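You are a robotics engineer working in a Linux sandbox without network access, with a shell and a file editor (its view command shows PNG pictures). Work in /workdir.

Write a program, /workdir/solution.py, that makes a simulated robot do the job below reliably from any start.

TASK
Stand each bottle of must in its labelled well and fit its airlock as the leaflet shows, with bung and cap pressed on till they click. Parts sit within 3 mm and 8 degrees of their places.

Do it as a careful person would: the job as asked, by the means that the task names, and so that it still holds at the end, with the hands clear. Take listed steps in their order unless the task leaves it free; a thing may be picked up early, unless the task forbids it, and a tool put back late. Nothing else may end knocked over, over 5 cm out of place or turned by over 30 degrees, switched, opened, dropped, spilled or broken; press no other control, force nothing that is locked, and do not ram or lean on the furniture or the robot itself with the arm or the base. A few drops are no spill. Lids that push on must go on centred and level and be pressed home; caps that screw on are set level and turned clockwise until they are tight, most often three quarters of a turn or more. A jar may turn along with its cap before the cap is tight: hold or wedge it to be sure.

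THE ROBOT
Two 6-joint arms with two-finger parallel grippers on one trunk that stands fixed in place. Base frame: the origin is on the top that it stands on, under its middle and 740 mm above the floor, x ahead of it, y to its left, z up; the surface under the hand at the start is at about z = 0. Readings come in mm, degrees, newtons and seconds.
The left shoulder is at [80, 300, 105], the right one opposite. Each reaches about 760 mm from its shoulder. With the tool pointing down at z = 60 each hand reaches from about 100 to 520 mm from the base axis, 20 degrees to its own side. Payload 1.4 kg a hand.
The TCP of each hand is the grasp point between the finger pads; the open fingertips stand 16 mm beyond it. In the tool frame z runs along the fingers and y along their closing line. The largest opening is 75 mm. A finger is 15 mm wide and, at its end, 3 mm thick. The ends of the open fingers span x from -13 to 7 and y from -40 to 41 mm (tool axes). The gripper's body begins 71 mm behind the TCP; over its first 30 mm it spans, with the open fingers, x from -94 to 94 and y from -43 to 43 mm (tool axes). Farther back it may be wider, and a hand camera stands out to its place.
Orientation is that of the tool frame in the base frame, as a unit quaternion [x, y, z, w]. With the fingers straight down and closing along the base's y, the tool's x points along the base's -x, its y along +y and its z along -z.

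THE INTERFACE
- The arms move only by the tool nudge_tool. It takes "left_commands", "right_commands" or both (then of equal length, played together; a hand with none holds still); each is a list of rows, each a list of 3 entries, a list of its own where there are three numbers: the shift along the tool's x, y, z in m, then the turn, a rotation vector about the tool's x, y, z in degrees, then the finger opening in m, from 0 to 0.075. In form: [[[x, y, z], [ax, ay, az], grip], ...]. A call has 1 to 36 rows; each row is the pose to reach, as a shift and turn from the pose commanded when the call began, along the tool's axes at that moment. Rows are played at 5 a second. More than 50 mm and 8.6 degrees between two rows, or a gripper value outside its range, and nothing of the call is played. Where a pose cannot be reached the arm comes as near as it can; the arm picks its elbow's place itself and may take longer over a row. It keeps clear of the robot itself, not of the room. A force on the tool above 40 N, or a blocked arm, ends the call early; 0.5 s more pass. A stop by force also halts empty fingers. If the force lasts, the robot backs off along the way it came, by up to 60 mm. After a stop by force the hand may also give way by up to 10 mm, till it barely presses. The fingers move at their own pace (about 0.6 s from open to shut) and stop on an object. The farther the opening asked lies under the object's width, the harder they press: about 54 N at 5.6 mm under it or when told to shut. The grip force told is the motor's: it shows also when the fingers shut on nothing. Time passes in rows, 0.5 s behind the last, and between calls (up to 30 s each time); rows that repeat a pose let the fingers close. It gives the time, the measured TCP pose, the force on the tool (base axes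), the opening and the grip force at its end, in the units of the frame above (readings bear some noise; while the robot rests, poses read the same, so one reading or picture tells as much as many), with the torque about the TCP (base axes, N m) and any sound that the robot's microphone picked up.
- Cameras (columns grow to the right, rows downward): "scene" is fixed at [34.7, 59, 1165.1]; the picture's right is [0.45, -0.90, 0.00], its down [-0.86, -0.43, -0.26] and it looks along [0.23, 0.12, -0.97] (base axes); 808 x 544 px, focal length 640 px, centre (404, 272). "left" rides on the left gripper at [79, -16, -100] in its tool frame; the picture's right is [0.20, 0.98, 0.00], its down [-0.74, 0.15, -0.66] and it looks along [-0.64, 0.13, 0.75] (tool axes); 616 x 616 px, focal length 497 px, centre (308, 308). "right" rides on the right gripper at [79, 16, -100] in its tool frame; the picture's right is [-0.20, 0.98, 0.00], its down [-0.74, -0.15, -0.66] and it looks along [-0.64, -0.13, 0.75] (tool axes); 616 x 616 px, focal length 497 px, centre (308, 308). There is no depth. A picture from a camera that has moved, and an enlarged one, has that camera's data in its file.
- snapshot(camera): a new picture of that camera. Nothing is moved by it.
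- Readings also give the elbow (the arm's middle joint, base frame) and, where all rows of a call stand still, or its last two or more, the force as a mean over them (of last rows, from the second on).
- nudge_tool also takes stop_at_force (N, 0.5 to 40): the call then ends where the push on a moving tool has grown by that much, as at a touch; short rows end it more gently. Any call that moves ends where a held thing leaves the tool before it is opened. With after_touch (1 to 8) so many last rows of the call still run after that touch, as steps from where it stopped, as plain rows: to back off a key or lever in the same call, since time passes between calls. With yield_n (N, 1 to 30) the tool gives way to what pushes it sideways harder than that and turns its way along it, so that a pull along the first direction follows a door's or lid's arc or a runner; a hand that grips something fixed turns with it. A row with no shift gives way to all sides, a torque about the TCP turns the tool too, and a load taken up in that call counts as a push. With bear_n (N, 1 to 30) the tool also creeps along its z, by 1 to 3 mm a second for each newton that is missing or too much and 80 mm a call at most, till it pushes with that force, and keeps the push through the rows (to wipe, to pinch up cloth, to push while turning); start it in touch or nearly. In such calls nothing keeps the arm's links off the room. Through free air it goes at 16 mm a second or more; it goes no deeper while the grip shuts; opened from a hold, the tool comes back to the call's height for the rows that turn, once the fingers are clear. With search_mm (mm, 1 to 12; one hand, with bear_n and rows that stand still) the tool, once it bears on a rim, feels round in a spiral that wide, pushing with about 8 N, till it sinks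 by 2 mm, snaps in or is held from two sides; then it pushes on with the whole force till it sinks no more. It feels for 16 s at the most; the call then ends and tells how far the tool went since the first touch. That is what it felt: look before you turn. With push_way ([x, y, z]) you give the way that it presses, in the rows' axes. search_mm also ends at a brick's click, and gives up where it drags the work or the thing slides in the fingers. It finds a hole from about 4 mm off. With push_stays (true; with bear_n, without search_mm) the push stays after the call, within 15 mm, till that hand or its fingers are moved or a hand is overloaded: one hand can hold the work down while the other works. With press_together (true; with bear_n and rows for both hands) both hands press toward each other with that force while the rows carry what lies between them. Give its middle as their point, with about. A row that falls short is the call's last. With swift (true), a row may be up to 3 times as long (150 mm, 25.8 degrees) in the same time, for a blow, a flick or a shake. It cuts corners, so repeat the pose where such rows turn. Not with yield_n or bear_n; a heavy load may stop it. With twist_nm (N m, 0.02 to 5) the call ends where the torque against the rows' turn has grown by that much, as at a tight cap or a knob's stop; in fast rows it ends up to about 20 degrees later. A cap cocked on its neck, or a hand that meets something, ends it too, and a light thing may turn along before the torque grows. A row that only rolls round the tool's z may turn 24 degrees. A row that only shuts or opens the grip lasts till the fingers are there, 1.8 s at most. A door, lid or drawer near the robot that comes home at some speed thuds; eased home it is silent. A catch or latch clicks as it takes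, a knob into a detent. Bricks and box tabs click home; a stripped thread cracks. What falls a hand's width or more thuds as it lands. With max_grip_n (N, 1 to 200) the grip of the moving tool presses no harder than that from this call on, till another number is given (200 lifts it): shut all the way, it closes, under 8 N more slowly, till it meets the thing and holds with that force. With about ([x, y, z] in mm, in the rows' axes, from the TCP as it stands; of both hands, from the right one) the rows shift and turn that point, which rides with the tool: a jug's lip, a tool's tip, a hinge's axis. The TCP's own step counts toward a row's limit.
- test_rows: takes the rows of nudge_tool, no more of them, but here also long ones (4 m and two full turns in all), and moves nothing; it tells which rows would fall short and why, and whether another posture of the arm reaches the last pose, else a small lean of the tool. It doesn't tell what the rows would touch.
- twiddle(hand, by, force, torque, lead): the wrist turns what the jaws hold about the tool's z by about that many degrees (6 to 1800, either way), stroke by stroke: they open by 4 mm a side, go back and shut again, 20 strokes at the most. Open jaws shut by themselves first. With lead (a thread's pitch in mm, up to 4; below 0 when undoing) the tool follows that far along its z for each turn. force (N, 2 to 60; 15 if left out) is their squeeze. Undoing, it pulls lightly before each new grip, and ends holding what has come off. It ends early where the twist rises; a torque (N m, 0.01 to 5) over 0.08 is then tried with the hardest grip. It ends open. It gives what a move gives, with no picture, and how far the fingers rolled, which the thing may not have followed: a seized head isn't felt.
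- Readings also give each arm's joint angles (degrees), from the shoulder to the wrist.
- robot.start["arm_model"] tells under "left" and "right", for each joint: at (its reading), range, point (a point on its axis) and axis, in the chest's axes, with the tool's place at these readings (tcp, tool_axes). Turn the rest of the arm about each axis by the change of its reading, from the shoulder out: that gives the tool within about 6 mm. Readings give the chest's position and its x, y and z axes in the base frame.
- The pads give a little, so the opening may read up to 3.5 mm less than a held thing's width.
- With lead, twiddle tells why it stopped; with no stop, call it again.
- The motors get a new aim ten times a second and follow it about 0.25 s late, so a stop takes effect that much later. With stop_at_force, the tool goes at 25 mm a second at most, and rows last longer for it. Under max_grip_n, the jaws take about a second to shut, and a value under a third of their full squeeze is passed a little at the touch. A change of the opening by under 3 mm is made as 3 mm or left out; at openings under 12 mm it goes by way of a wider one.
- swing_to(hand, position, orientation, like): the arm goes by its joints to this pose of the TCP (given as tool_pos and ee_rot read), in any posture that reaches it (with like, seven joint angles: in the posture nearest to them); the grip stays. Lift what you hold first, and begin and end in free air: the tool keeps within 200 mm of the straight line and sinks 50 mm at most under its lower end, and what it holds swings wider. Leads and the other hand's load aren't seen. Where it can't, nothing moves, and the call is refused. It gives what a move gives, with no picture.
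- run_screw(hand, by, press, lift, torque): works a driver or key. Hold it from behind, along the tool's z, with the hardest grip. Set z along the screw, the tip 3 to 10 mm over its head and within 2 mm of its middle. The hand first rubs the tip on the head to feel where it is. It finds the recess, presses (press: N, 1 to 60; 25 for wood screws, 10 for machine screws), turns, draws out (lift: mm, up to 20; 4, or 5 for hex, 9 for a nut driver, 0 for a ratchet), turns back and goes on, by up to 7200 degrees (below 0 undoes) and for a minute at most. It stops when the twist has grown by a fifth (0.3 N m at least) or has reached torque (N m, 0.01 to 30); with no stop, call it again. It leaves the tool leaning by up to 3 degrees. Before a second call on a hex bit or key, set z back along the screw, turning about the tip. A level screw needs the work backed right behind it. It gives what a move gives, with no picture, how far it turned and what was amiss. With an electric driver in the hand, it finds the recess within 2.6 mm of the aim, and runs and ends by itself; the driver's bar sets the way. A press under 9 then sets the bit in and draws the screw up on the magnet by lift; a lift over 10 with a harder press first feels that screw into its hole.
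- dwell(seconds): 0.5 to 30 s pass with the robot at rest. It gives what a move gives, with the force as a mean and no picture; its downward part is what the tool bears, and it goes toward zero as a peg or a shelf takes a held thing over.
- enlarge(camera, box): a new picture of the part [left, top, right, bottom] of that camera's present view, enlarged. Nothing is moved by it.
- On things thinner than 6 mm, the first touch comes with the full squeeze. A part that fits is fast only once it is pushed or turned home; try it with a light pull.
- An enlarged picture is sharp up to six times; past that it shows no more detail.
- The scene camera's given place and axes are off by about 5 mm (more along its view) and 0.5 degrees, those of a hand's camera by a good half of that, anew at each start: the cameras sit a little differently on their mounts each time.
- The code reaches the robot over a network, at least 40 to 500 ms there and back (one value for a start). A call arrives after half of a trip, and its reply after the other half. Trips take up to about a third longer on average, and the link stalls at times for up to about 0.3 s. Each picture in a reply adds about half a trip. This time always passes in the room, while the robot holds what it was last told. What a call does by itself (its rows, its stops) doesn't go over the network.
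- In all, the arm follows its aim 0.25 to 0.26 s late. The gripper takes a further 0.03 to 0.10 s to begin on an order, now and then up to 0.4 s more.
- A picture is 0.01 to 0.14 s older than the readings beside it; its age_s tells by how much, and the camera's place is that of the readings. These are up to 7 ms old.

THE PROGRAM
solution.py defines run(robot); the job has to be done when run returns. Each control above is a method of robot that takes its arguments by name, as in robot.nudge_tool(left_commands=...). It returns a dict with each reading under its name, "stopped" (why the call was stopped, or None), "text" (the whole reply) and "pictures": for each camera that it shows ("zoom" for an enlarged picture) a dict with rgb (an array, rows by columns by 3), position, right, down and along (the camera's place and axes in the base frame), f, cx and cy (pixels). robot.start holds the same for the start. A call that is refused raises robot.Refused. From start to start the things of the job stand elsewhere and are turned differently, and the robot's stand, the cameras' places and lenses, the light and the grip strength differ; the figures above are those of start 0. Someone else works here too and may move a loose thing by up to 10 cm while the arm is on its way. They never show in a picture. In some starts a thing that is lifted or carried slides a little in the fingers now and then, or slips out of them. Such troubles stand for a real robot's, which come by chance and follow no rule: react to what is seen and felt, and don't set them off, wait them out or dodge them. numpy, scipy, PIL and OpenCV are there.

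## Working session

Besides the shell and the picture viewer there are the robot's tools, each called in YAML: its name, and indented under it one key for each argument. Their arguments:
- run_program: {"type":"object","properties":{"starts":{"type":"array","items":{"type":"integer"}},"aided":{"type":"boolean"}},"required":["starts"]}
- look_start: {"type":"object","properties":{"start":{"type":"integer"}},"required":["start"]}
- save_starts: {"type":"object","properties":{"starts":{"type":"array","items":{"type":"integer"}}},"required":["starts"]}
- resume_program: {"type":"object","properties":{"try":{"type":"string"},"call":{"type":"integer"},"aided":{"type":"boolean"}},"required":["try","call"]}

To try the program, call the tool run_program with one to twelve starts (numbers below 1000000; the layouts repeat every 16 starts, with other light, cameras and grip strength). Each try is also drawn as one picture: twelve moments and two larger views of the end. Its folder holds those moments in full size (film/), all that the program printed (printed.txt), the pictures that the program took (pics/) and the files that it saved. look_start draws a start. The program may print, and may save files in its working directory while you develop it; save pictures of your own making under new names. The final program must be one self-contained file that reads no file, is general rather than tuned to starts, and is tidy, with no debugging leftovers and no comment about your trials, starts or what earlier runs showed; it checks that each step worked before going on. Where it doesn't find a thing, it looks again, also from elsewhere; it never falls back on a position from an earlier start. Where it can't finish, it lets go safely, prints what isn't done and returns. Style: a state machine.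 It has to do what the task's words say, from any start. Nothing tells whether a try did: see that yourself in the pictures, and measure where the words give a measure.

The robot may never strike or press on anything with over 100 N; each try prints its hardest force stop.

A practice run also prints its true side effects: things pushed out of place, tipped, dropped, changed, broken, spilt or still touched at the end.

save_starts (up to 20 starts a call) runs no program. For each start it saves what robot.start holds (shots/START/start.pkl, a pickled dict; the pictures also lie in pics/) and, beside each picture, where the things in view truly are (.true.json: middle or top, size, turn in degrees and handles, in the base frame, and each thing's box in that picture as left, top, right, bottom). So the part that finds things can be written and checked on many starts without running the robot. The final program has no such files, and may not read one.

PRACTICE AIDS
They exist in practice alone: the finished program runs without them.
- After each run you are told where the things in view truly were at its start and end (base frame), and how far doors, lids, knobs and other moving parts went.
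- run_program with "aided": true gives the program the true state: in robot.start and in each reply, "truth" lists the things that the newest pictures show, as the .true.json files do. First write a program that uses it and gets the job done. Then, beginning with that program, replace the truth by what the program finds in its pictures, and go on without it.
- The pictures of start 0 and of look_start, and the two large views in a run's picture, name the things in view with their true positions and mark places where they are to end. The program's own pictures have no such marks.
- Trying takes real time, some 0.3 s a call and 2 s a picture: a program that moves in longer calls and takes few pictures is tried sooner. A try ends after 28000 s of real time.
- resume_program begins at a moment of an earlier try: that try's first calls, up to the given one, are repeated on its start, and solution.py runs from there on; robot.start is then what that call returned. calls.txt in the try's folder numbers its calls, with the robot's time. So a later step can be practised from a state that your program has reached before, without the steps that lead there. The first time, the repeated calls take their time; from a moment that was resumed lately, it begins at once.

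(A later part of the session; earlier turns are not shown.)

run_program:
  starts: [65,66,67,68,70,71,74,80]

```text
start 65: the program ran to its end; ended at 1861 s after 917 calls; force stops 0; side effects: none; picture: runs/042_start65/film.png
truly, at the start (base frame, mm): bottle holder middle [299.0, 87.0, 19.0], turned -93.0 degrees; plum must bottle middle [413.0, 304.0, 71.0], turned 145.0 degrees; airlock cup middle [505.0, -76.0, 32.0], turned -90.0 degrees; airlock bell middle [419.0, 96.0, 17.0], turned -128.0 degrees; grape must bottle middle [282.0, 395.0, 71.0], turned 95.0 degrees; airlock cup middle [115.0, -55.0, 32.0], turned -158.0 degrees; airlock bell middle [192.0, -140.0, 17.0], turned 176.0 degrees; quince must bottle middle [496.0, -1.0, 71.0], turned -112.0 degrees; airlock cup middle [344.0, -215.0, 32.0], turned -52.0 degrees; airlock bell middle [535.0, -265.0, 17.0], turned 41.0 degrees; rubber bung middle [619.0, 239.0, 14.0], turned 113.0 degrees; airlock cap middle [358.0, -460.0, 12.0], turned 32.0 degrees; rubber bung middle [187.0, 185.0, 14.0], turned -158.0 degrees; airlock cap middle [406.0, -106.0, 12.0], turned 30.0 degrees; rubber bung middle [216.0, 269.0, 14.0], turned 71.0 degrees; airlock cap middle [290.0, -308.0, 12.0], turned -162.0 degrees
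truly, at the end (base frame, mm): bottle holder middle [299.0, 87.0, 19.0], turned -93.0 degrees; plum must bottle middle [304.0, 182.0, 81.0], turned 122.0 degrees; grape must bottle middle [299.0, 85.0, 81.0], turned 26.0 degrees; airlock cup middle [294.0, -10.0, 176.0], turned -171.0 degrees; quince must bottle middle [294.0, -10.0, 81.0], turned -129.0 degrees; airlock cup middle [299.0, 85.0, 176.0], turned -11.0 degrees; airlock cap middle [299.0, 85.0, 204.0], turned 116.0 degrees; rubber bung middle [299.0, 85.0, 150.0], turned -166.0 degrees; airlock cap middle [303.0, 183.0, 204.0], turned 98.0 degrees; rubber bung middle [294.0, -10.0, 150.0], turned 53.0 degrees; airlock cap middle [294.0, -10.0, 204.0], turned -78.0 degrees
All three airlocks are fitted.

start 66: the program ran to its end; ended at 1985 s after 1066 calls; force stops 0; side effects: none; picture: runs/042_start66/film.png
truly, at the start (base frame, mm): bottle holder middle [282.0, 137.0, 19.0], turned -85.0 degrees; plum must bottle middle [409.0, 84.0, 71.0], turned -105.0 degrees; airlock cup middle [501.0, -98.0, 40.0], turned -100.0 degrees; airlock bell middle [388.0, 196.0, 17.0], turned -169.0 degrees; grape must bottle middle [505.0, 281.0, 71.0], turned 120.0 degrees; airlock cup middle [425.0, -279.0, 32.0], turned -21.0 degrees; airlock bell middle [199.0, -212.0, 17.0], turned -9.0 degrees; quince must bottle middle [280.0, 513.0, 71.0], turned -130.0 degrees; airlock cup middle [128.0, -182.0, 32.0], turned -85.0 degrees; airlock bell middle [370.0, -92.0, 17.0], turned 77.0 degrees; rubber bung middle [110.0, 136.0, 14.0], turned 142.0 degrees; airlock cap middle [226.0, -56.0, 12.0], turned -53.0 degrees; airlock cap middle [394.0, -383.0, 12.0], turned 117.0 degrees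; rubber bung middle [408.0, 284.0, 14.0], turned -107.0 degrees; airlock cap middle [216.0, -345.0, 12.0], turned -65.0 degrees; airlock holder middle [510.0, -128.0, 15.0], turned -79.0 degrees
truly, at the end (base frame, mm): bottle holder middle [283.0, 137.0, 19.0], turned -85.0 degrees; plum must bottle middle [275.0, 232.0, 81.0], turned -90.0 degrees; airlock cup middle [274.0, 232.0, 176.0], turned -58.0 degrees; airlock bell middle [582.0, 62.0, 18.0], turned -146.0 degrees; grape must bottle middle [283.0, 136.0, 81.0], turned 86.0 degrees; airlock cup middle [283.0, 135.0, 176.0], turned 38.0 degrees; airlock bell middle [276.0, 232.0, 195.0], turned 51.0 degrees; quince must bottle middle [291.0, 42.0, 81.0], turned 138.0 degrees; airlock cup middle [290.0, 43.0, 176.0], turned -10.0 degrees; airlock bell middle [290.0, 42.0, 195.0], turned 57.0 degrees; rubber bung middle [291.0, 42.0, 150.0], turned 99.0 degrees; airlock cap middle [226.0, -56.0, 12.0], turned -53.0 degrees; rubber bung middle [275.0, 232.0, 150.0], turned 59.0 degrees; airlock cap middle [394.0, -383.0, 12.0], turned 117.0 degrees; rubber bung middle [283.0, 136.0, 150.0], turned -140.0 degrees; airlock cap middle [216.0, -345.0, 12.0], turned -65.0 degrees
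Setback in carry: the left arm was stopped: stopped in row 14 (left hand): the held thing left the tool; the commanded pose is now the measured one
Not done: the plum must lacks: cap; the grape must lacks: bell, cap; the quince must lacks: cap

start 67: the program ran to its end; ended at 1446 s after 842 calls; force stops 0; side effects: none; picture: runs/042_start67/film.png
truly, at the start (base frame, mm): bottle holder middle [210.0, -116.0, 19.0], turned -176.0 degrees; plum must bottle middle [419.0, 28.0, 71.0], turned 172.0 degrees; airlock cup middle [307.0, -572.0, 32.0], turned -57.0 degrees; airlock bell middle [294.0, -285.0, 17.0], turned -17.0 degrees; grape must bottle middle [108.0, 68.0, 71.0], turned -48.0 degrees; airlock cup middle [397.0, -226.0, 32.0], turned 5.0 degrees; airlock bell middle [489.0, -302.0, 17.0], turned 69.0 degrees; quince must bottle middle [439.0, -107.0, 71.0], turned 8.0 degrees; airlock cup middle [135.0, -582.0, 32.0], turned 118.0 degrees; airlock bell middle [334.0, -413.0, 17.0], turned 142.0 degrees; rubber bung middle [163.0, -264.0, 14.0], turned -72.0 degrees; airlock cap middle [336.0, -225.0, 12.0], turned -70.0 degrees; rubber bung middle [518.0, 245.0, 14.0], turned -54.0 degrees; airlock cap middle [323.0, -714.0, 12.0], turned 101.0 degrees; rubber bung middle [445.0, 163.0, 14.0], turned 65.0 degrees; airlock cap middle [311.0, -352.0, 12.0], turned 93.0 degrees
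truly, at the end (base frame, mm): bottle holder middle [211.0, -116.0, 19.0], turned -176.0 degrees; plum must bottle middle [305.0, -108.0, 81.0], turned 167.0 degrees; airlock cup middle [305.0, -108.0, 176.0], turned 31.0 degrees; grape must bottle middle [211.0, -115.0, 81.0], turned -101.0 degrees; airlock cup middle [116.0, -122.0, 176.0], turned 68.0 degrees; quince must bottle middle [116.0, -122.0, 81.0], turned 46.0 degrees; rubber bung middle [116.0, -122.0, 150.0], turned 89.0 degrees; airlock cap middle [305.0, -108.0, 204.0], turned -39.0 degrees; rubber bung middle [305.0, -108.0, 150.0], turned -107.0 degrees; airlock cap middle [211.0, -115.0, 204.0], turned -145.0 degrees; rubber bung middle [211.0, -115.0, 150.0], turned 20.0 degrees; airlock cap middle [116.0, -122.0, 204.0], turned -150.0 degrees
Setback in fetch: the bell is not to be seen where it should be
All three airlocks are fitted.

start 68: the program ran to its end; ended at 1528 s after 912 calls; force stops 0; side effects: none; picture: runs/042_start68/film.png
truly, at the start (base frame, mm): bottle holder middle [297.0, -27.0, 19.0], turned -107.0 degrees; plum must bottle middle [232.0, 211.0, 71.0], turned 97.0 degrees; airlock cup middle [478.0, -113.0, 32.0], turned 59.0 degrees; airlock bell middle [152.0, -125.0, 17.0], turned -94.0 degrees; grape must bottle middle [323.0, 241.0, 71.0], turned 79.0 degrees; airlock cup middle [466.0, -218.0, 32.0], turned 42.0 degrees; airlock bell middle [358.0, -307.0, 17.0], turned 6.0 degrees; quince must bottle middle [438.0, 397.0, 71.0], turned 154.0 degrees; airlock cup middle [173.0, -527.0, 32.0], turned 143.0 degrees; airlock bell middle [193.0, -404.0, 17.0], turned 116.0 degrees; rubber bung middle [474.0, 60.0, 14.0], turned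 -102.0 degrees; airlock cap middle [330.0, -514.0, 12.0], turned -140.0 degrees; rubber bung middle [286.0, 425.0, 14.0], turned 39.0 degrees; airlock cap middle [271.0, -375.0, 12.0], turned 176.0 degrees; rubber bung middle [528.0, 205.0, 14.0], turned -176.0 degrees; airlock cap middle [407.0, -527.0, 12.0], turned 30.0 degrees
truly, at the end (base frame, mm): bottle holder middle [298.0, -27.0, 19.0], turned -107.0 degrees; plum must bottle middle [324.0, 64.0, 81.0], turned 79.0 degrees; airlock cup middle [269.0, -119.0, 176.0], turned 70.0 degrees; airlock bell middle [324.0, 61.0, 195.0], turned -61.0 degrees; grape must bottle middle [298.0, -27.0, 81.0], turned 36.0 degrees; airlock cup middle [324.0, 63.0, 176.0], turned 75.0 degrees; quince must bottle middle [269.0, -119.0, 81.0], turned 22.0 degrees; airlock cup middle [298.0, -27.0, 176.0], turned -99.0 degrees; airlock bell middle [299.0, -28.0, 195.0], turned -119.0 degrees; rubber bung middle [298.0, -27.0, 150.0], turned -113.0 degrees; airlock cap middle [269.0, -119.0, 204.0], turned -66.0 degrees; rubber bung middle [324.0, 64.0, 150.0], turned -48.0 degrees; airlock cap middle [298.0, -27.0, 204.0], turned -89.0 degrees; rubber bung middle [269.0, -119.0, 150.0], turned 136.0 degrees; airlock cap middle [324.0, 63.0, 204.0], turned 114.0 degrees
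Setback in fetch: the left arm was stopped: stopped in row 6 (left hand): the held thing left the tool; the commanded pose is now the measured one
All three airlocks are fitted.

start 70: the program ran to its end; ended at 1454 s after 855 calls; force stops 0; side effects: none; picture: runs/042_start70/film.png
truly, at the start (base frame, mm): bottle holder middle [349.0, 186.0, 19.0], turned -87.0 degrees; plum must bottle middle [232.0, 389.0, 71.0], turned 149.0 degrees; airlock cup middle [217.0, 171.0, 32.0], turned -61.0 degrees; airlock bell middle [451.0, -2.0, 17.0], turned 128.0 degrees; grape must bottle middle [316.0, 641.0, 71.0], turned -174.0 degrees; airlock cup middle [604.0, 7.0, 32.0], turned 151.0 degrees; airlock bell middle [191.0, -50.0, 17.0], turned -1.0 degrees; quince must bottle middle [200.0, 290.0, 71.0], turned -89.0 degrees; airlock cup middle [355.0, -125.0, 40.0], turned 46.0 degrees; airlock bell middle [495.0, -268.0, 17.0], turned 98.0 degrees; rubber bung middle [507.0, 647.0, 14.0], turned 67.0 degrees; airlock cap middle [173.0, -281.0, 12.0], turned 92.0 degrees; rubber bung middle [469.0, 254.0, 14.0], turned 136.0 degrees; airlock cap middle [454.0, -169.0, 12.0], turned -105.0 degrees; rubber bung middle [92.0, 563.0, 14.0], turned -135.0 degrees; airlock cap middle [118.0, 5.0, 12.0], turned -103.0 degrees
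truly, at the end (base frame, mm): bottle holder middle [349.0, 186.0, 19.0], turned -87.0 degrees; airlock cup middle [346.0, 184.0, 176.0], turned 33.0 degrees; grape must bottle middle [347.0, 184.0, 81.0], turned 113.0 degrees; airlock cup middle [353.0, 90.0, 176.0], turned 144.0 degrees; quince must bottle middle [353.0, 91.0, 81.0], turned -114.0 degrees; rubber bung middle [353.0, 91.0, 150.0], turned -9.0 degrees; airlock cap middle [346.0, 184.0, 204.0], turned -125.0 degrees; rubber bung middle [347.0, 184.0, 150.0], turned 165.0 degrees; airlock cap middle [353.0, 90.0, 204.0], turned -74.0 degrees; airlock cap middle [342.0, 283.0, 204.0], turned 50.0 degrees
All three airlocks are fitted.

start 71: the program ran to its end; ended at 1653 s after 1057 calls; force stops 0; side effects: none; picture: runs/042_start71/film.png
truly, at the start (base frame, mm): bottle holder middle [374.0, 202.0, 19.0], turned -8.0 degrees; plum must bottle middle [230.0, 425.0, 71.0], turned 131.0 degrees; airlock cup middle [582.0, -117.0, 32.0], turned 20.0 degrees; airlock bell middle [571.0, 197.0, 17.0], turned 90.0 degrees; grape must bottle middle [137.0, 636.0, 71.0], turned 23.0 degrees; airlock cup middle [354.0, -31.0, 17.0], turned 80.0 degrees; airlock bell middle [265.0, -29.0, 17.0], turned 154.0 degrees; quince must bottle middle [510.0, 339.0, 71.0], turned -100.0 degrees; airlock cup middle [222.0, 54.0, 32.0], turned -100.0 degrees; airlock bell middle [509.0, -122.0, 17.0], turned 50.0 degrees; rubber bung middle [388.0, 313.0, 14.0], turned 131.0 degrees; airlock cap middle [525.0, 23.0, 12.0], turned -98.0 degrees; rubber bung middle [217.0, 342.0, 14.0], turned -95.0 degrees; airlock cap middle [111.0, -123.0, 12.0], turned -124.0 degrees; rubber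 bung middle [202.0, 544.0, 14.0], turned 96.0 degrees; airlock cap middle [249.0, -204.0, 12.0], turned -85.0 degrees
truly, at the end (base frame, mm): bottle holder middle [374.0, 202.0, 19.0], turned -8.0 degrees; plum must bottle middle [278.0, 213.0, 81.0], turned 61.0 degrees; airlock cup middle [374.0, 200.0, 176.0], turned 19.0 degrees; grape must bottle middle [374.0, 200.0, 81.0], turned -65.0 degrees; quince must bottle middle [469.0, 187.0, 81.0], turned -151.0 degrees; airlock cup middle [469.0, 187.0, 176.0], turned -48.0 degrees; airlock cap middle [278.0, 213.0, 204.0], turned -90.0 degrees; rubber bung middle [469.0, 187.0, 150.0], turned -159.0 degrees; airlock cap middle [469.0, 187.0, 204.0], turned -32.0 degrees; airlock cap middle [374.0, 200.0, 204.0], turned -32.0 degrees
Setback in fetch: the left arm was stopped: stopped in row 8 (left hand): the held thing left the tool; the commanded pose is now the measured one
Setback in fetch: the cup lies the other way round
Setback in fetch: the right arm cannot reach along that line
All three airlocks are fitted.

start 74: the program ran to its end; ended at 1867 s after 861 calls; force stops 0; side effects: none; picture: runs/042_start74/film.png
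truly, at the start (base frame, mm): bottle holder middle [307.0, 204.0, 19.0], turned -89.0 degrees; plum must bottle middle [575.0, 485.0, 71.0], turned 37.0 degrees; airlock cup middle [537.0, -158.0, 32.0], turned 41.0 degrees; airlock bell middle [160.0, 24.0, 17.0], turned -172.0 degrees; grape must bottle middle [177.0, 417.0, 71.0], turned -58.0 degrees; airlock cup middle [161.0, -46.0, 32.0], turned -123.0 degrees; airlock bell middle [471.0, 172.0, 17.0], turned -129.0 degrees; quince must bottle middle [301.0, 561.0, 71.0], turned -50.0 degrees; airlock cup middle [535.0, -264.0, 32.0], turned 49.0 degrees; airlock bell middle [331.0, -30.0, 17.0], turned -142.0 degrees; rubber bung middle [186.0, 167.0, 14.0], turned -108.0 degrees; airlock cap middle [413.0, 142.0, 12.0], turned 73.0 degrees; rubber bung middle [402.0, 461.0, 14.0], turned -40.0 degrees; airlock cap middle [434.0, 65.0, 12.0], turned 87.0 degrees; rubber bung middle [121.0, 497.0, 14.0], turned -165.0 degrees; airlock cap middle [279.0, -125.0, 12.0], turned 7.0 degrees
truly, at the end (base frame, mm): bottle holder middle [307.0, 204.0, 19.0], turned -89.0 degrees; plum must bottle middle [304.0, 298.0, 81.0], turned 16.0 degrees; grape must bottle middle [307.0, 203.0, 81.0], turned -137.0 degrees; quince must bottle middle [308.0, 107.0, 81.0], turned -139.0 degrees; airlock cup middle [308.0, 107.0, 176.0], turned 106.0 degrees; airlock cap middle [308.0, 107.0, 204.0], turned 138.0 degrees; airlock cap middle [304.0, 298.0, 204.0], turned 171.0 degrees; rubber bung middle [308.0, 107.0, 150.0], turned 58.0 degrees; airlock cap middle [308.0, 204.0, 204.0], turned 44.0 degrees
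Setback in fetch: the bung is not to be seen where it should be
All three airlocks are fitted.

start 80: the program ran to its end; ended at 963 s after 586 calls; force stops 0; side effects: none; picture: runs/042_start80/film.png
truly, at the start (base frame, mm): bottle holder middle [294.0, 241.0, 19.0], turned 76.0 degrees; plum must bottle middle [368.0, -8.0, 71.0], turned -62.0 degrees; airlock cup middle [169.0, -84.0, 32.0], turned 111.0 degrees; airlock bell middle [215.0, 55.0, 17.0], turned 24.0 degrees; grape must bottle middle [486.0, 436.0, 71.0], turned 124.0 degrees; airlock cup middle [323.0, -251.0, 32.0], turned 118.0 degrees; airlock bell middle [392.0, -212.0, 17.0], turned 153.0 degrees; quince must bottle middle [308.0, 494.0, 71.0], turned -150.0 degrees; airlock cup middle [540.0, -229.0, 17.0], turned -141.0 degrees; airlock bell middle [524.0, -177.0, 17.0], turned 77.0 degrees; rubber bung middle [470.0, 218.0, 14.0], turned 75.0 degrees; airlock cap middle [261.0, -76.0, 12.0], turned -95.0 degrees; rubber bung middle [155.0, 445.0, 14.0], turned 136.0 degrees; airlock cap middle [599.0, -41.0, 12.0], turned -127.0 degrees; rubber bung middle [408.0, 464.0, 14.0], turned -148.0 degrees; airlock holder middle [451.0, -237.0, 15.0], turned -92.0 degrees
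truly, at the end (base frame, mm): bottle holder middle [284.0, 203.0, 19.0], turned 75.0 degrees; plum must bottle middle [260.0, 110.0, 81.0], turned -57.0 degrees; airlock cup middle [153.0, -47.0, 32.0], turned 70.0 degrees; airlock bell middle [215.0, 55.0, 17.0], turned 24.0 degrees; grape must bottle middle [279.0, 183.0, 87.0], turned 90.0 degrees; airlock cup middle [323.0, -251.0, 32.0], turned 118.0 degrees; airlock bell middle [392.0, -212.0, 17.0], turned 153.0 degrees; quince must bottle middle [309.0, 296.0, 81.0], turned 177.0 degrees; airlock cup middle [540.0, -229.0, 17.0], turned -141.0 degrees; airlock bell middle [524.0, -177.0, 17.0], turned 77.0 degrees; rubber bung middle [272.0, 159.0, 151.0], turned 28.0 degrees; airlock cap middle [261.0, -76.0, 12.0], turned -95.0 degrees; rubber bung middle [260.0, 110.0, 150.0], turned 8.0 degrees; airlock cap middle [599.0, -41.0, 12.0], turned -127.0 degrees; rubber bung middle [309.0, 296.0, 150.0], turned -163.0 degrees; airlock cap middle [263.0, -421.0, 12.0], turned 29.0 degrees
Setback in carry: the plum below is not to be seen where it should be
Setback in carry: the bung below is not to be seen where it should be
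Setback in carry: the bung below is not to be seen where it should be
Setback in carry: the bung below is not to be seen where it should be
Setback in carry: the bung below is not to be seen where it should be
Setback in carry: the bung below is not to be seen where it should be
Setback in carry: the bung below is not to be seen where it should be
Setback in carry: the bung below is not to be seen where it should be
Setback in carry: the bung below is not to be seen where it should be
Setback in carry: the bung below is not to be seen where it should be
Not done: the plum must lacks: cup, bell, cap; the grape must lacks: cup, bell, cap; the quince must lacks: cup, bell, cap
```

```bash
cd /workdir; grep -h "PRINT" runs/042_start80/dev.txt | cut -c1-150 | head -3; grep -v "    fit\|trim\|beside" runs/042_start80/dev.txt | cut -c1-200 | awk -F'[][]' '$2>=60 && $2<=400' | grep -v "STATE\|wells" | head -90
```

```text
[370] PRINT Setback in carry: the plum below is not to be seen where it should be
[427] PRINT Setback in carry: the bung below is not to be seen where it should be
[436] PRINT Setback in carry: the bung below is not to be seen where it should be
[70]   ADJUST [680. 225.  -0.] [-1.8  0.1 -1.8 -0.  -0.3 -0. ] [ 0.8  0.  -0.   1.6  2.1 -3.4] [ 0.7 -0.7 -0.2  3.5  0.3  1.8] [14, 13, 2, 2, 8, 5, 5, 4, 4, 1, 5, 4]
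[70]   ADJUST [680. 240.  -0.] [-1.1  0.   0.6 -0.  -0.2  0. ] [ 0.9 -0.4 -0.2  1.8  2.1 -3.9] [ 0.6 -0.5 -0.2  3.5  0.6  1. ] [14, 13, 2, 2, 9, 5, 5, 5, 4, 1, 5, 5]
[78]   map + holder(294,234)0.66 plum(371,-6)0.73 grape(489,438)0.77 bung(411,467)0.87 bung(158,446)0.78 - holder(294,226) plum(372,-14) missing []
[84]   map +  -  missing []
[88]   map +  -  missing []
[97]   map +  -  missing []
[97]   MOVE quince [307. 498.  71.] left tilt 35 cost 0.0+0.1 -> quince [318. 328.  10.]
[99]   flavour quince [[0.0, 0.0, 0.32], [0.11, 0.0, 0.35]]
[99]   FOUND quince [ 3.6 -1.9 -0.4] lean [ 0.1 -0.4] blur 3.4
[109]   shut 32.4 53.6 lever [-3.72  0.    2.59]
[116]   measure [-4.08 -0.04 49.51] opening 32.4
[121]   measure [-2.05 -0.17 35.1 ] opening 32.4
[124]   measure [-0.19 -0.35 30.18] opening 32.4
[126]   measure [-0.19 -0.75 20.69] opening 32.4
[128]   measure [ 0.28 -0.81  3.36] opening 32.4
[133]   measure [-0.02 -0.22  0.3 ] opening 32.4
[138]   INSPECT quince [ 1.1  -0.13 -0.39] [ 0.66 -0.1 ] ang 0.6 True
[147]   map +  - quince(307,498) missing []
[147]   MOVE grape [490. 438.  71.] left tilt 35 cost 0.0+0.1 -> grape [294. 234.  10.]
[149]   flavour grape [[0.0, 0.44, 0.0], [0.0, 0.0, 0.48]]
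[149]   FOUND grape [-0.  -2.2 -0.1] lean [-0.2 -0.1] blur 10.3
[157]   shut 31.7 54.7 lever [-3.45  0.    2.18]
[163]   measure [-5.37 -3.27 48.97] opening 31.7
[168]   measure [-1.53 -0.09 35.04] opening 31.7
[173]   measure [ 0.15 -0.34 31.96] opening 31.7
[176]   measure [-0.81 -0.12 20.19] opening 31.7
[178]   measure [-0.43 -0.16  4.74] opening 31.7
[180]   measure [-0.38  0.29  2.22] opening 31.7
[183]   measure [-1.13  0.15  2.34] opening 31.7
[188]   measure [-3.84  0.22  2.35] opening 31.7
[193]   INSPECT grape [-2.78  0.66  1.6 ] [-0.67  0.17] ang 0.8 True
[201]   map +  - grape(489,438) missing []
[201]   MOVE plum [372.  -6.  71.] left tilt 35 cost 0.0+0.1 -> plum [271. 141.  10.]
[203]   flavour plum [[0.43, 0.0, 0.0], [0.44, 0.0, 0.0]]
[203]   FOUND plum [-3.5 -4.6  1.7] lean [0.1 1. ] blur 3.4
[219]   shut 32.0 53.6 lever [-3.03  0.    2.8 ]
[225]   measure [-4.01 -1.29 50.37] opening 32.0
[227]   measure [-1.01 -0.18 35.83] opening 32.0
[231]   measure [ 0.78  0.22 30.53] opening 32.0
[236]   measure [ 0.11 -0.43 18.58] opening 32.0
[238]   measure [-2.09  0.71  5.33] opening 32.0
[243]   measure [-0.43 -1.22  1.89] opening 32.0
[248]   measure [-2.62 -0.4   1.85] opening 32.0
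[253]   INSPECT plum [-1.73 -0.55  1.46] [ 0.65 -0.85] ang 0.6 True
[261]   map +  - plum(371,-6) missing []
[261]   MOVE bung [411. 467.  14.] left tilt 35 cost 0.0+0.1 -> quince [318. 328. 136.]
[263]   FOUND bung [ 0.9 -0.9 -0.3] lean [-1.  -0.5] blur 3.6
[273]   shut 26.6 24.4 lever [ 0.99  0.   11.68]
[277]   measure [-2.72 -4.79 38.54] opening 26.6
[282]   measure [-0.25 -1.55 24.02] opening 30.6
[284]   measure [-0.27  0.4  19.29] opening 30.6
[289]   measure [-0.88 -0.31  6.46] opening 30.6
[291]   push 8.0 [0.8, -0.9, 7.7] 30.6
[292]   measure [-1.2  -0.23  1.61] opening 30.6
[294]   stroke 15.0 [-0.3, 0.3, 8.6] 30.6
[295]   stroke 18.0 [-0.9, -0.6, 9.4] 30.6
[296]    text: None ['heard: snap']
[296]   stroke 21.0 [-1.3, -0.5, 7.5] 30.6
[297]   push 1.0 [-0.8, -0.9, 0.8] 30.6
[301]   INSPECT bung [-0.15 -0.03  0.11]  ang 0.8 True
[308]   map +  - bung(410,466) missing []
[308]   MOVE bung [475. 219.  14.] left tilt 28 cost 0.6+0.1 -> grape [294. 234. 136.]
[310]   FOUND bung [-0.3 -1.9 -0.2] lean [-1.5  0.1] blur 3.6
[320]   shut 26.6 20.8 lever [ 0.14 -0.   13.14]
[324]   measure [-1.82 -2.98 38.35] opening 26.6
[329]   measure [ 1.37  0.01 22.43] opening 26.6
[331]   measure [-0.62  0.46 17.93] opening 26.6
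[336]   measure [-1.61 -0.04  7.06] opening 30.2
[338]   push 8.0 [-1.1, -0.1, 6.7] 30.2
[339]   measure [-1.9  -0.11  2.16] opening 30.2
[341]   stroke 15.0 [-1.6, 1.0, 8.1] 29.9
[342]   stroke 18.0 [-1.8, 0.2, 6.7] 29.9
[343]    text: None ['heard: snap']
[343]   stroke 21.0 [-1.0, 0.8, 6.9] 29.9
[344]   push 1.0 [0.3, 0.0, 0.9] 29.9
[348]   INSPECT bung [-0.24  0.04  0.12]  ang 0.9 True
[355]   map +  - bung(474,218) missing []
[355]   MOVE bung [159. 446.  14.] left tilt 21 cost 0.5+1.1 -> plum [271. 141. 136.]
[357]   FOUND bung [-2.1  3.7 -0.7] lean [-0.1 -1.7] blur 11.3
[366]   shut 27.0 20.9 lever [ 0.49 -0.   12.33]
[370] PRINT Setback in carry: the plum below is not to be seen where it should be
[378]   map +  - bung(158,446) missing ['bung']
[380]   measure [11.35 37.11 35.09] opening 26.3
[385]   measure [ 0.15 -0.38 23.12] opening 30.2
[387]   measure [-0.08 -0.17 19.82] opening 30.2
[392]   measure [-1.46  0.98  6.41] opening 30.2
[394]   push 8.0 [0.4, -0.4, 7.3] 30.2
[395]   measure [-2.    1.12  2.42] opening 30.2
[397]   stroke 15.0 [0.1, -0.9, 9.4] 29.9
[398]   stroke 18.0 [-1.7, 0.8, 8.8] 29.9
```

View /workdir/runs/042_start80/film.png

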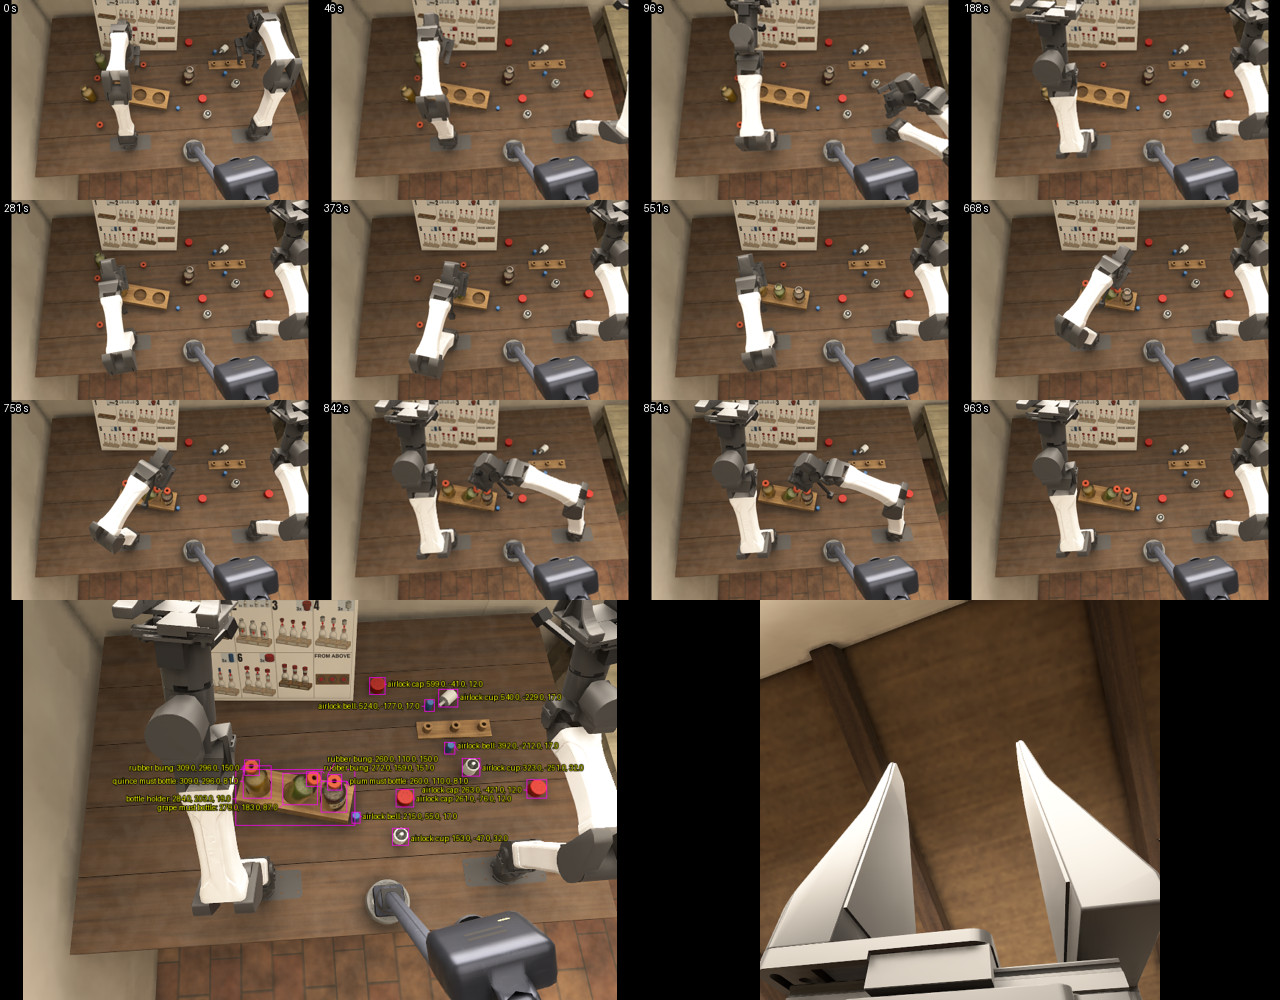

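```bash
cd /workdir; awk -F'[][]' '$2>=360 && $2<=376' runs/042_start80/dev.txt | cut -c1-260 | head -70
```

```text
[360]     fit BUNG s0.87 v1.00 at [155.9 449.1  13.8] lean [-0.1 -1. ] moved 0.9 0.7
[363]     trim [-0.3 -0.1  0.2]
[364]     fit BUNG s0.89 v1.00 at [155.7 448.8  13.7] lean [-0.1 -0.9] moved 0.4 0.1
[366]   shut 27.0 20.9 lever [ 0.49 -0.   12.33]
[368]     fit ~BUNG s0.83 v0.79 at [155.6 446.8  59.8] lean [-0.3 -1.1] moved 1.5 0.2
[368] STATE carry t=657
[370]     fit ~BUNG s0.83 v0.80 at [275.6 172.5 179.4] lean [-0.6 -8.8] moved 2.8 2.1
[370]     fit BOTTLE s0.30 v0.60 at [281.1 168.5 111.8] lean [-0.7 -3.3] moved 29.3 3.4
[370] PRINT Setback in carry: the plum below is not to be seen where it should be
[370] STATE lift_clear t=665
```

```bash
cd /workdir; cat src/10_base.py src/30_arm.py
```

```text
"""Stand three bottles of must in their labelled wells and fit their airlocks.

The scene camera gives a rough map of the table. Every grasp and every fit is then steered by the
hand's own camera, which finds the outlines of the known parts. Lengths are in mm; angles are in
degrees unless a helper says otherwise.
"""
import itertools
from contextlib import contextmanager, suppress
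from dataclasses import dataclass, field, replace

import cv2
import numpy as np
from scipy.ndimage import grey_dilation
from scipy.optimize import least_squares
from scipy.sparse.csgraph import dijkstra
from scipy.spatial.transform import Rotation

UP = np.array([0.0, 0.0, 1.0])


# ---------------------------------------------------------------------------------------------
# Geometry
# ---------------------------------------------------------------------------------------------

def norm(v):
    return np.linalg.norm(v, axis=-1)


def unit(v):
    v = np.asarray(v, float)
    return v / np.maximum(norm(v), 1e-12)[..., None]


def wrap(angle):
    return (angle + 180.0) % 360.0 - 180.0


def heading(v):
    return np.degrees(np.arctan2(v[1], v[0]))


def level(azimuth):
    """The horizontal unit vector with this heading."""
    return np.array([np.cos(np.radians(azimuth)), np.sin(np.radians(azimuth)), 0.0 * azimuth])


def angle_between(a, b):
    return np.degrees(np.arccos(np.clip(unit(a) @ unit(b), -1.0, 1.0)))


def about(axis, angle):
    """Rotation matrices about the coordinate axis 0, 1 or 2, for one angle or an array of them."""
    c, s = np.cos(np.radians(angle)), np.sin(np.radians(angle))
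    i, j = (axis + 1) % 3, (axis + 2) % 3
    rot = np.zeros(np.shape(angle) + (3, 3))
    rot[..., axis, axis] = 1.0
    rot[..., i, i], rot[..., i, j], rot[..., j, i], rot[..., j, j] = c, -s, s, c
    return rot


def turn(vector):
    return Rotation.from_rotvec(vector, degrees=True).as_matrix()


def turn_vector(rot):
    return Rotation.from_matrix(rot).as_rotvec(degrees=True)


def aligning(a, b):
    """The least rotation that takes the direction a to b."""
    axis = np.cross(unit(a), unit(b))
    if norm(axis) < 1e-9:
        axis = np.cross(a, [0.6, 0.8, 0.0])
    return turn(unit(axis) * angle_between(a, b))


@dataclass
class Pose:
    pos: np.ndarray
    rot: np.ndarray = field(default_factory=lambda: np.eye(3))

    @property
    def axis(self):
        return self.rot[:, 2]

    def apply(self, points):
        return np.asarray(points, float) @ self.rot.T + self.pos

    def local(self, points):
        return (np.asarray(points, float) - self.pos) @ self.rot

    def along(self, distance):
        return self.pos + distance * self.axis

    def inverse(self):
        return Pose(-self.pos @ self.rot, self.rot.T)

    def __matmul__(self, other):
        return Pose(self.apply(other.pos), self.rot @ other.rot)

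    def shifted(self, shift):
        return Pose(self.pos + shift, self.rot)

    def turned(self, rot, centre):
        return Pose(centre + rot @ (self.pos - centre), rot @ self.rot)

    def towards(self, other, share):
        return Pose(self.pos + share * (other.pos - self.pos),
                    turn(share * turn_vector(other.rot @ self.rot.T)) @ self.rot)

    def apart(self, other):
        """Distance and angle to another pose."""
        return norm(other.pos - self.pos), norm(turn_vector(other.rot @ self.rot.T))


def tool_rot(azimuth, tilt):
    """Fingers leaning by tilt from straight down towards azimuth, their closing line level."""
    return about(2, azimuth) @ about(1, 180.0 - np.asarray(tilt, float))


# ---------------------------------------------------------------------------------------------
# Moving the arms
# ---------------------------------------------------------------------------------------------

class Setback(Exception):
    """A step did not work out; the job looks again and takes it up anew."""


class NoWay(Setback):
    """No route was found; nothing has moved."""


class Link:
    """The robot's controls, with the latest readings kept."""

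    def __init__(self, robot):
        self.robot = robot
        self.readings = robot.start
        self.clicks = 0

    def call(self, control, **arguments):
        try:
            reply = getattr(self.robot, control)(**arguments)
        except self.robot.Refused as refusal:
            raise Setback(f"{control} was refused: {refusal}") from refusal
        if "left_tool_pos" in reply:
            self.readings = reply
        self.clicks += any(sound in str(reply.get("heard")) for sound in ("snap", "click"))
        return reply

    def picture(self, camera, box=None):
        if box is None:
            return self.call("snapshot", camera=camera)["pictures"][camera]
        return self.call("enlarge", camera=camera, box=[int(b) for b in box])["pictures"]["zoom"]


class Arm:
    """One arm. Its joints lie a constant angle (zero) off their readings. They also stop short of their
    aim by friction and hang off it under load; both are learnt from the readings and added to the commands."""

    FRICTION = np.array([0.4, 0.8, 0.65, 0.9, 0.55, 0.7])
    SCATTER = np.array([0.1, 0.2, 0.28, 0.15, 0.1, 0.1])
    MOST_SAG = np.array([0.5, 1.0, 1.0, 1.0, 0.5, 0.5])
    STIFFNESS = np.array([80.0, 80.0, 80.0, 10.0, 10.0, 10.0]) * 1000 * np.radians(1) ** 2
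    ROWS = 36

    def __init__(self, link, hand):
        self.link, self.hand = link, hand
        self.aim = self.read_pose
        self.grip = WIDE_OPEN
        self.zero, self.sag = np.zeros(6), np.zeros(6)
        self.weight, self.lever = 0.0, np.zeros(3)
        self.friction = self.FRICTION.copy()
        self.doubt = np.tile(np.diag([0.5, 0.04]), (6, 1, 1))

    def reading(self, name):
        return self.link.readings[f"{self.hand}_{name}"]

    @property
    def read_pose(self):
        return Pose(np.array(self.reading("tool_pos")), Rotation.from_quat(self.reading("ee_rot")).as_matrix())

    @property
    def read_joints(self):
        coarse = np.delete(self.reading("joint angles"), 2)
        fine = self.solve(self.read_pose)
        return fine if np.all(abs(fine - coarse) < 0.4) else coarse

    @property
    def pose(self):
        return correction(self.hand, self.read_joints, self.zero) @ self.read_pose

    @property
    def joints(self):
        q = self.solve(self.pose)
        return q if np.isfinite(q).all() else self.read_joints + self.zero

    @property
    def opening(self):
        return self.reading("opening")

    def solve(self, pose):
        return inverse(self.hand, pose.pos, pose.rot)

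    def as_read(self, q):
        """The readings that go with true joint angles."""
        return self.solve(forward(self.hand, q).shifted(drift(self.hand, self.zero))) - self.zero

    def slack(self, q):
        return np.minimum(joint_room(q), joint_room(self.as_read(q)))

    def wrist_room(self, q):
        return np.nan_to_num(np.minimum(wrist_offset(self.hand, q), wrist_offset(self.hand, self.as_read(q))))

    def usable(self, q, slack=3.0):
        return (self.slack(q) > slack) & (self.wrist_room(q) > 48)

    def rows(self, start, poses):
        steps = [start.inverse() @ pose for pose in poses]
        return {f"{self.hand}_commands":
                [[(step.pos / 1000).tolist(), turn_vector(step.rot).tolist(), self.grip / 1000] for step in steps]}

    def play(self, poses, **options):
        """Commands the poses in turn; raises if the arm is stopped short of the last."""
        path, last = [], self.aim
        for pose in poses:
            distance, angle = last.apart(pose)
            count = int(max(distance / 45, angle / 8)) + 1
            path += [last.towards(pose, (k + 1) / count) for k in range(count)]
            last = pose
        for first in range(0, len(path), self.ROWS):
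            chunk = path[first:first + self.ROWS]
            reply = self.link.call("nudge_tool", **self.rows(self.aim, chunk), **options)
            self.aim = chunk[-1]
            if reply["stopped"] or "out of reach" in reply["text"]:
                self.rest()
                if "blocked" not in str(reply["stopped"]) or self.read_pose.apart(path[-1])[0] > 20:
                    raise Setback(f"the {self.hand} arm was stopped: {reply['stopped'] or 'out of reach'}")
                return

    def rest(self):
        """Commands the arm to stay where it is. After a stop, only a swing tells for sure what is commanded."""
        self.aim = self.command(self.joints)
        with suppress(Setback):
            self.link.call("swing_to", hand=self.hand, position=self.aim.pos.tolist(), like=self.reading("joint angles"),
                           orientation=Rotation.from_matrix(self.aim.rot).as_quat().tolist())

    def hold(self, rows=3, **options):
        self.play([self.aim] * rows, **options)

    def set_grip(self, opening, **options):
        self.grip = float(np.clip(opening, 0.0, WIDE_OPEN))
        self.hold(2, **options)

    def carry(self, weight):
        """Bears this weight (N) from the next command on."""
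        self.doubt[1:4, 0, 0] += 0.2 * abs(weight - self.weight)
        self.sag *= abs(weight - self.weight) < 1.0
        self.weight = weight

    def give(self, q, force):
        """How far the joints yield to a force on the thing in the hand."""
        slopes = jacobian(self.hand, q)
        moment = np.cross(forward(self.hand, q).rot @ self.lever, force)
        return (force @ slopes[:3] + moment @ np.radians(slopes[3:])) / self.STIFFNESS

    def command(self, q, resistance=0.0):
        """The pose to ask for so that the joints rest at q while the thing in the hand meets a resistance (N)."""
        aim = self.as_read(q) - self.sag - self.give(q, resistance - self.weight * UP)
        if np.isnan(aim).any():
            raise Setback(f"the {self.hand} arm cannot reach there")
        return forward(self.hand, np.clip(aim, *LIMITS.T))

    def follow(self, path, free=True):
        """Takes the joints through the rows of path, each pushed past its friction.
        free: nothing is touched on the way, so that the miss at its end may be learnt from."""
        path = np.asarray(path)
        start = self.joints
        steps = np.diff(np.vstack([start, path]), axis=0)
        ways = np.zeros_like(steps)
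        for k, step in enumerate(steps):
            ways[k] = np.where(abs(step) > 0.02, np.sign(step), ways[k - 1] if k else 0.0)
        ways *= abs(path - start).max(0) > 0.06
        aims = list(path + ways * self.friction)
        aims += [aims[-1]] * 3 + [path[-1]]
        self.play([self.command(q) for q in aims])
        if free:
            self.learn(ways[-1], self.joints - path[-1], abs(steps).sum(0).max())

    def learn(self, ways, miss, travel):
        """A Kalman step on each moved joint's sag and friction. A wide miss has some other cause."""
        most = self.MOST_SAG + 0.3 * abs(self.give(self.joints, self.weight * UP))
        self.doubt += np.diag([0.002 + min(0.02 * travel, 0.5) ** 2, 0.001])
        for j in np.flatnonzero(ways) if np.all(abs(miss) < most + 1.5) else ():
            sense = np.array([1.0, -ways[j]])
            gain = self.doubt[j] @ sense / (sense @ self.doubt[j] @ sense + self.SCATTER[j] ** 2)
            change = gain * np.clip(miss[j], -most[j], most[j])
            self.sag[j] += change[0]
            self.friction[j] = np.clip(self.friction[j] + change[1], 0.1, 2.5)
            self.doubt[j] -= np.outer(gain, sense @ self.doubt[j])
        self.sag = np.clip(self.sag, -most, most)

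    def line(self, goal, step=12.0):
        """Joint rows for a straight move of the tool that eases in and out."""
        here = self.pose
        distance, angle = here.apart(goal)
        count = int(1.3 * max(distance / step, 4 * angle / step)) + 1
        shares = 0.5 - 0.5 * np.cos(np.pi * np.arange(1, count + 1) / count)
        path = np.array([self.solve(here.towards(goal, share)) for share in shares])
        if self.slack(path).min() < min(self.slack(self.joints), 0.0) - 3.0:
            raise Setback(f"the {self.hand} arm cannot reach along that line")
        return path

    def glide(self, goal, step=12.0, free=True):
        self.follow(self.line(goal, step), free)

    def trim(self, point, goal, free=True):
        """Brings a point of the tool closer to goal. Each joint that moves adds its own scatter, so as
        few of them move as will do."""
        weights = np.array([1.0, 1.0, 0.35, 0.4, 0.4, 0.2])
        for _ in range(3):
            q, tool = self.joints, self.pose
            slopes = jacobian(self.hand, q)
            slopes[:3] += np.cross(np.radians(slopes[3:]).T, tool.rot @ point).T
            slopes, miss = weights[:, None] * slopes, weights * np.append(goal - tool.apply(point), np.zeros(3))
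            best, change = miss @ miss - 0.15, None
            for size in (1, 2, 3):
                for moved in map(list, itertools.combinations(range(5), size)):
                    step = np.zeros(6)
                    step[moved] = np.linalg.lstsq(slopes[:, moved], miss, rcond=None)[0]
                    left = np.square(slopes @ step - miss).sum() + np.square(slopes[:, moved] * self.SCATTER[moved]).sum() / 2
                    if left < best and self.slack(q + step) > -0.5:
                        best, change = left, step
            if change is None:
                return
            self.follow([q + change], free)

    def bear(self, q, resistance=0.0):
        self.play([self.command(q, resistance)] * 4)

    def stroke(self, q, way, force):
        """One push with this force (N) against a resistance from way, which builds up and eases off again."""
        ramp = list(np.linspace(8.0, force, int((force - 8) / 3.2) + 2))
        self.play([self.command(q, share * way) for share in ramp + [force] * 4 + ramp[::-1] + ramp[:1]])
```

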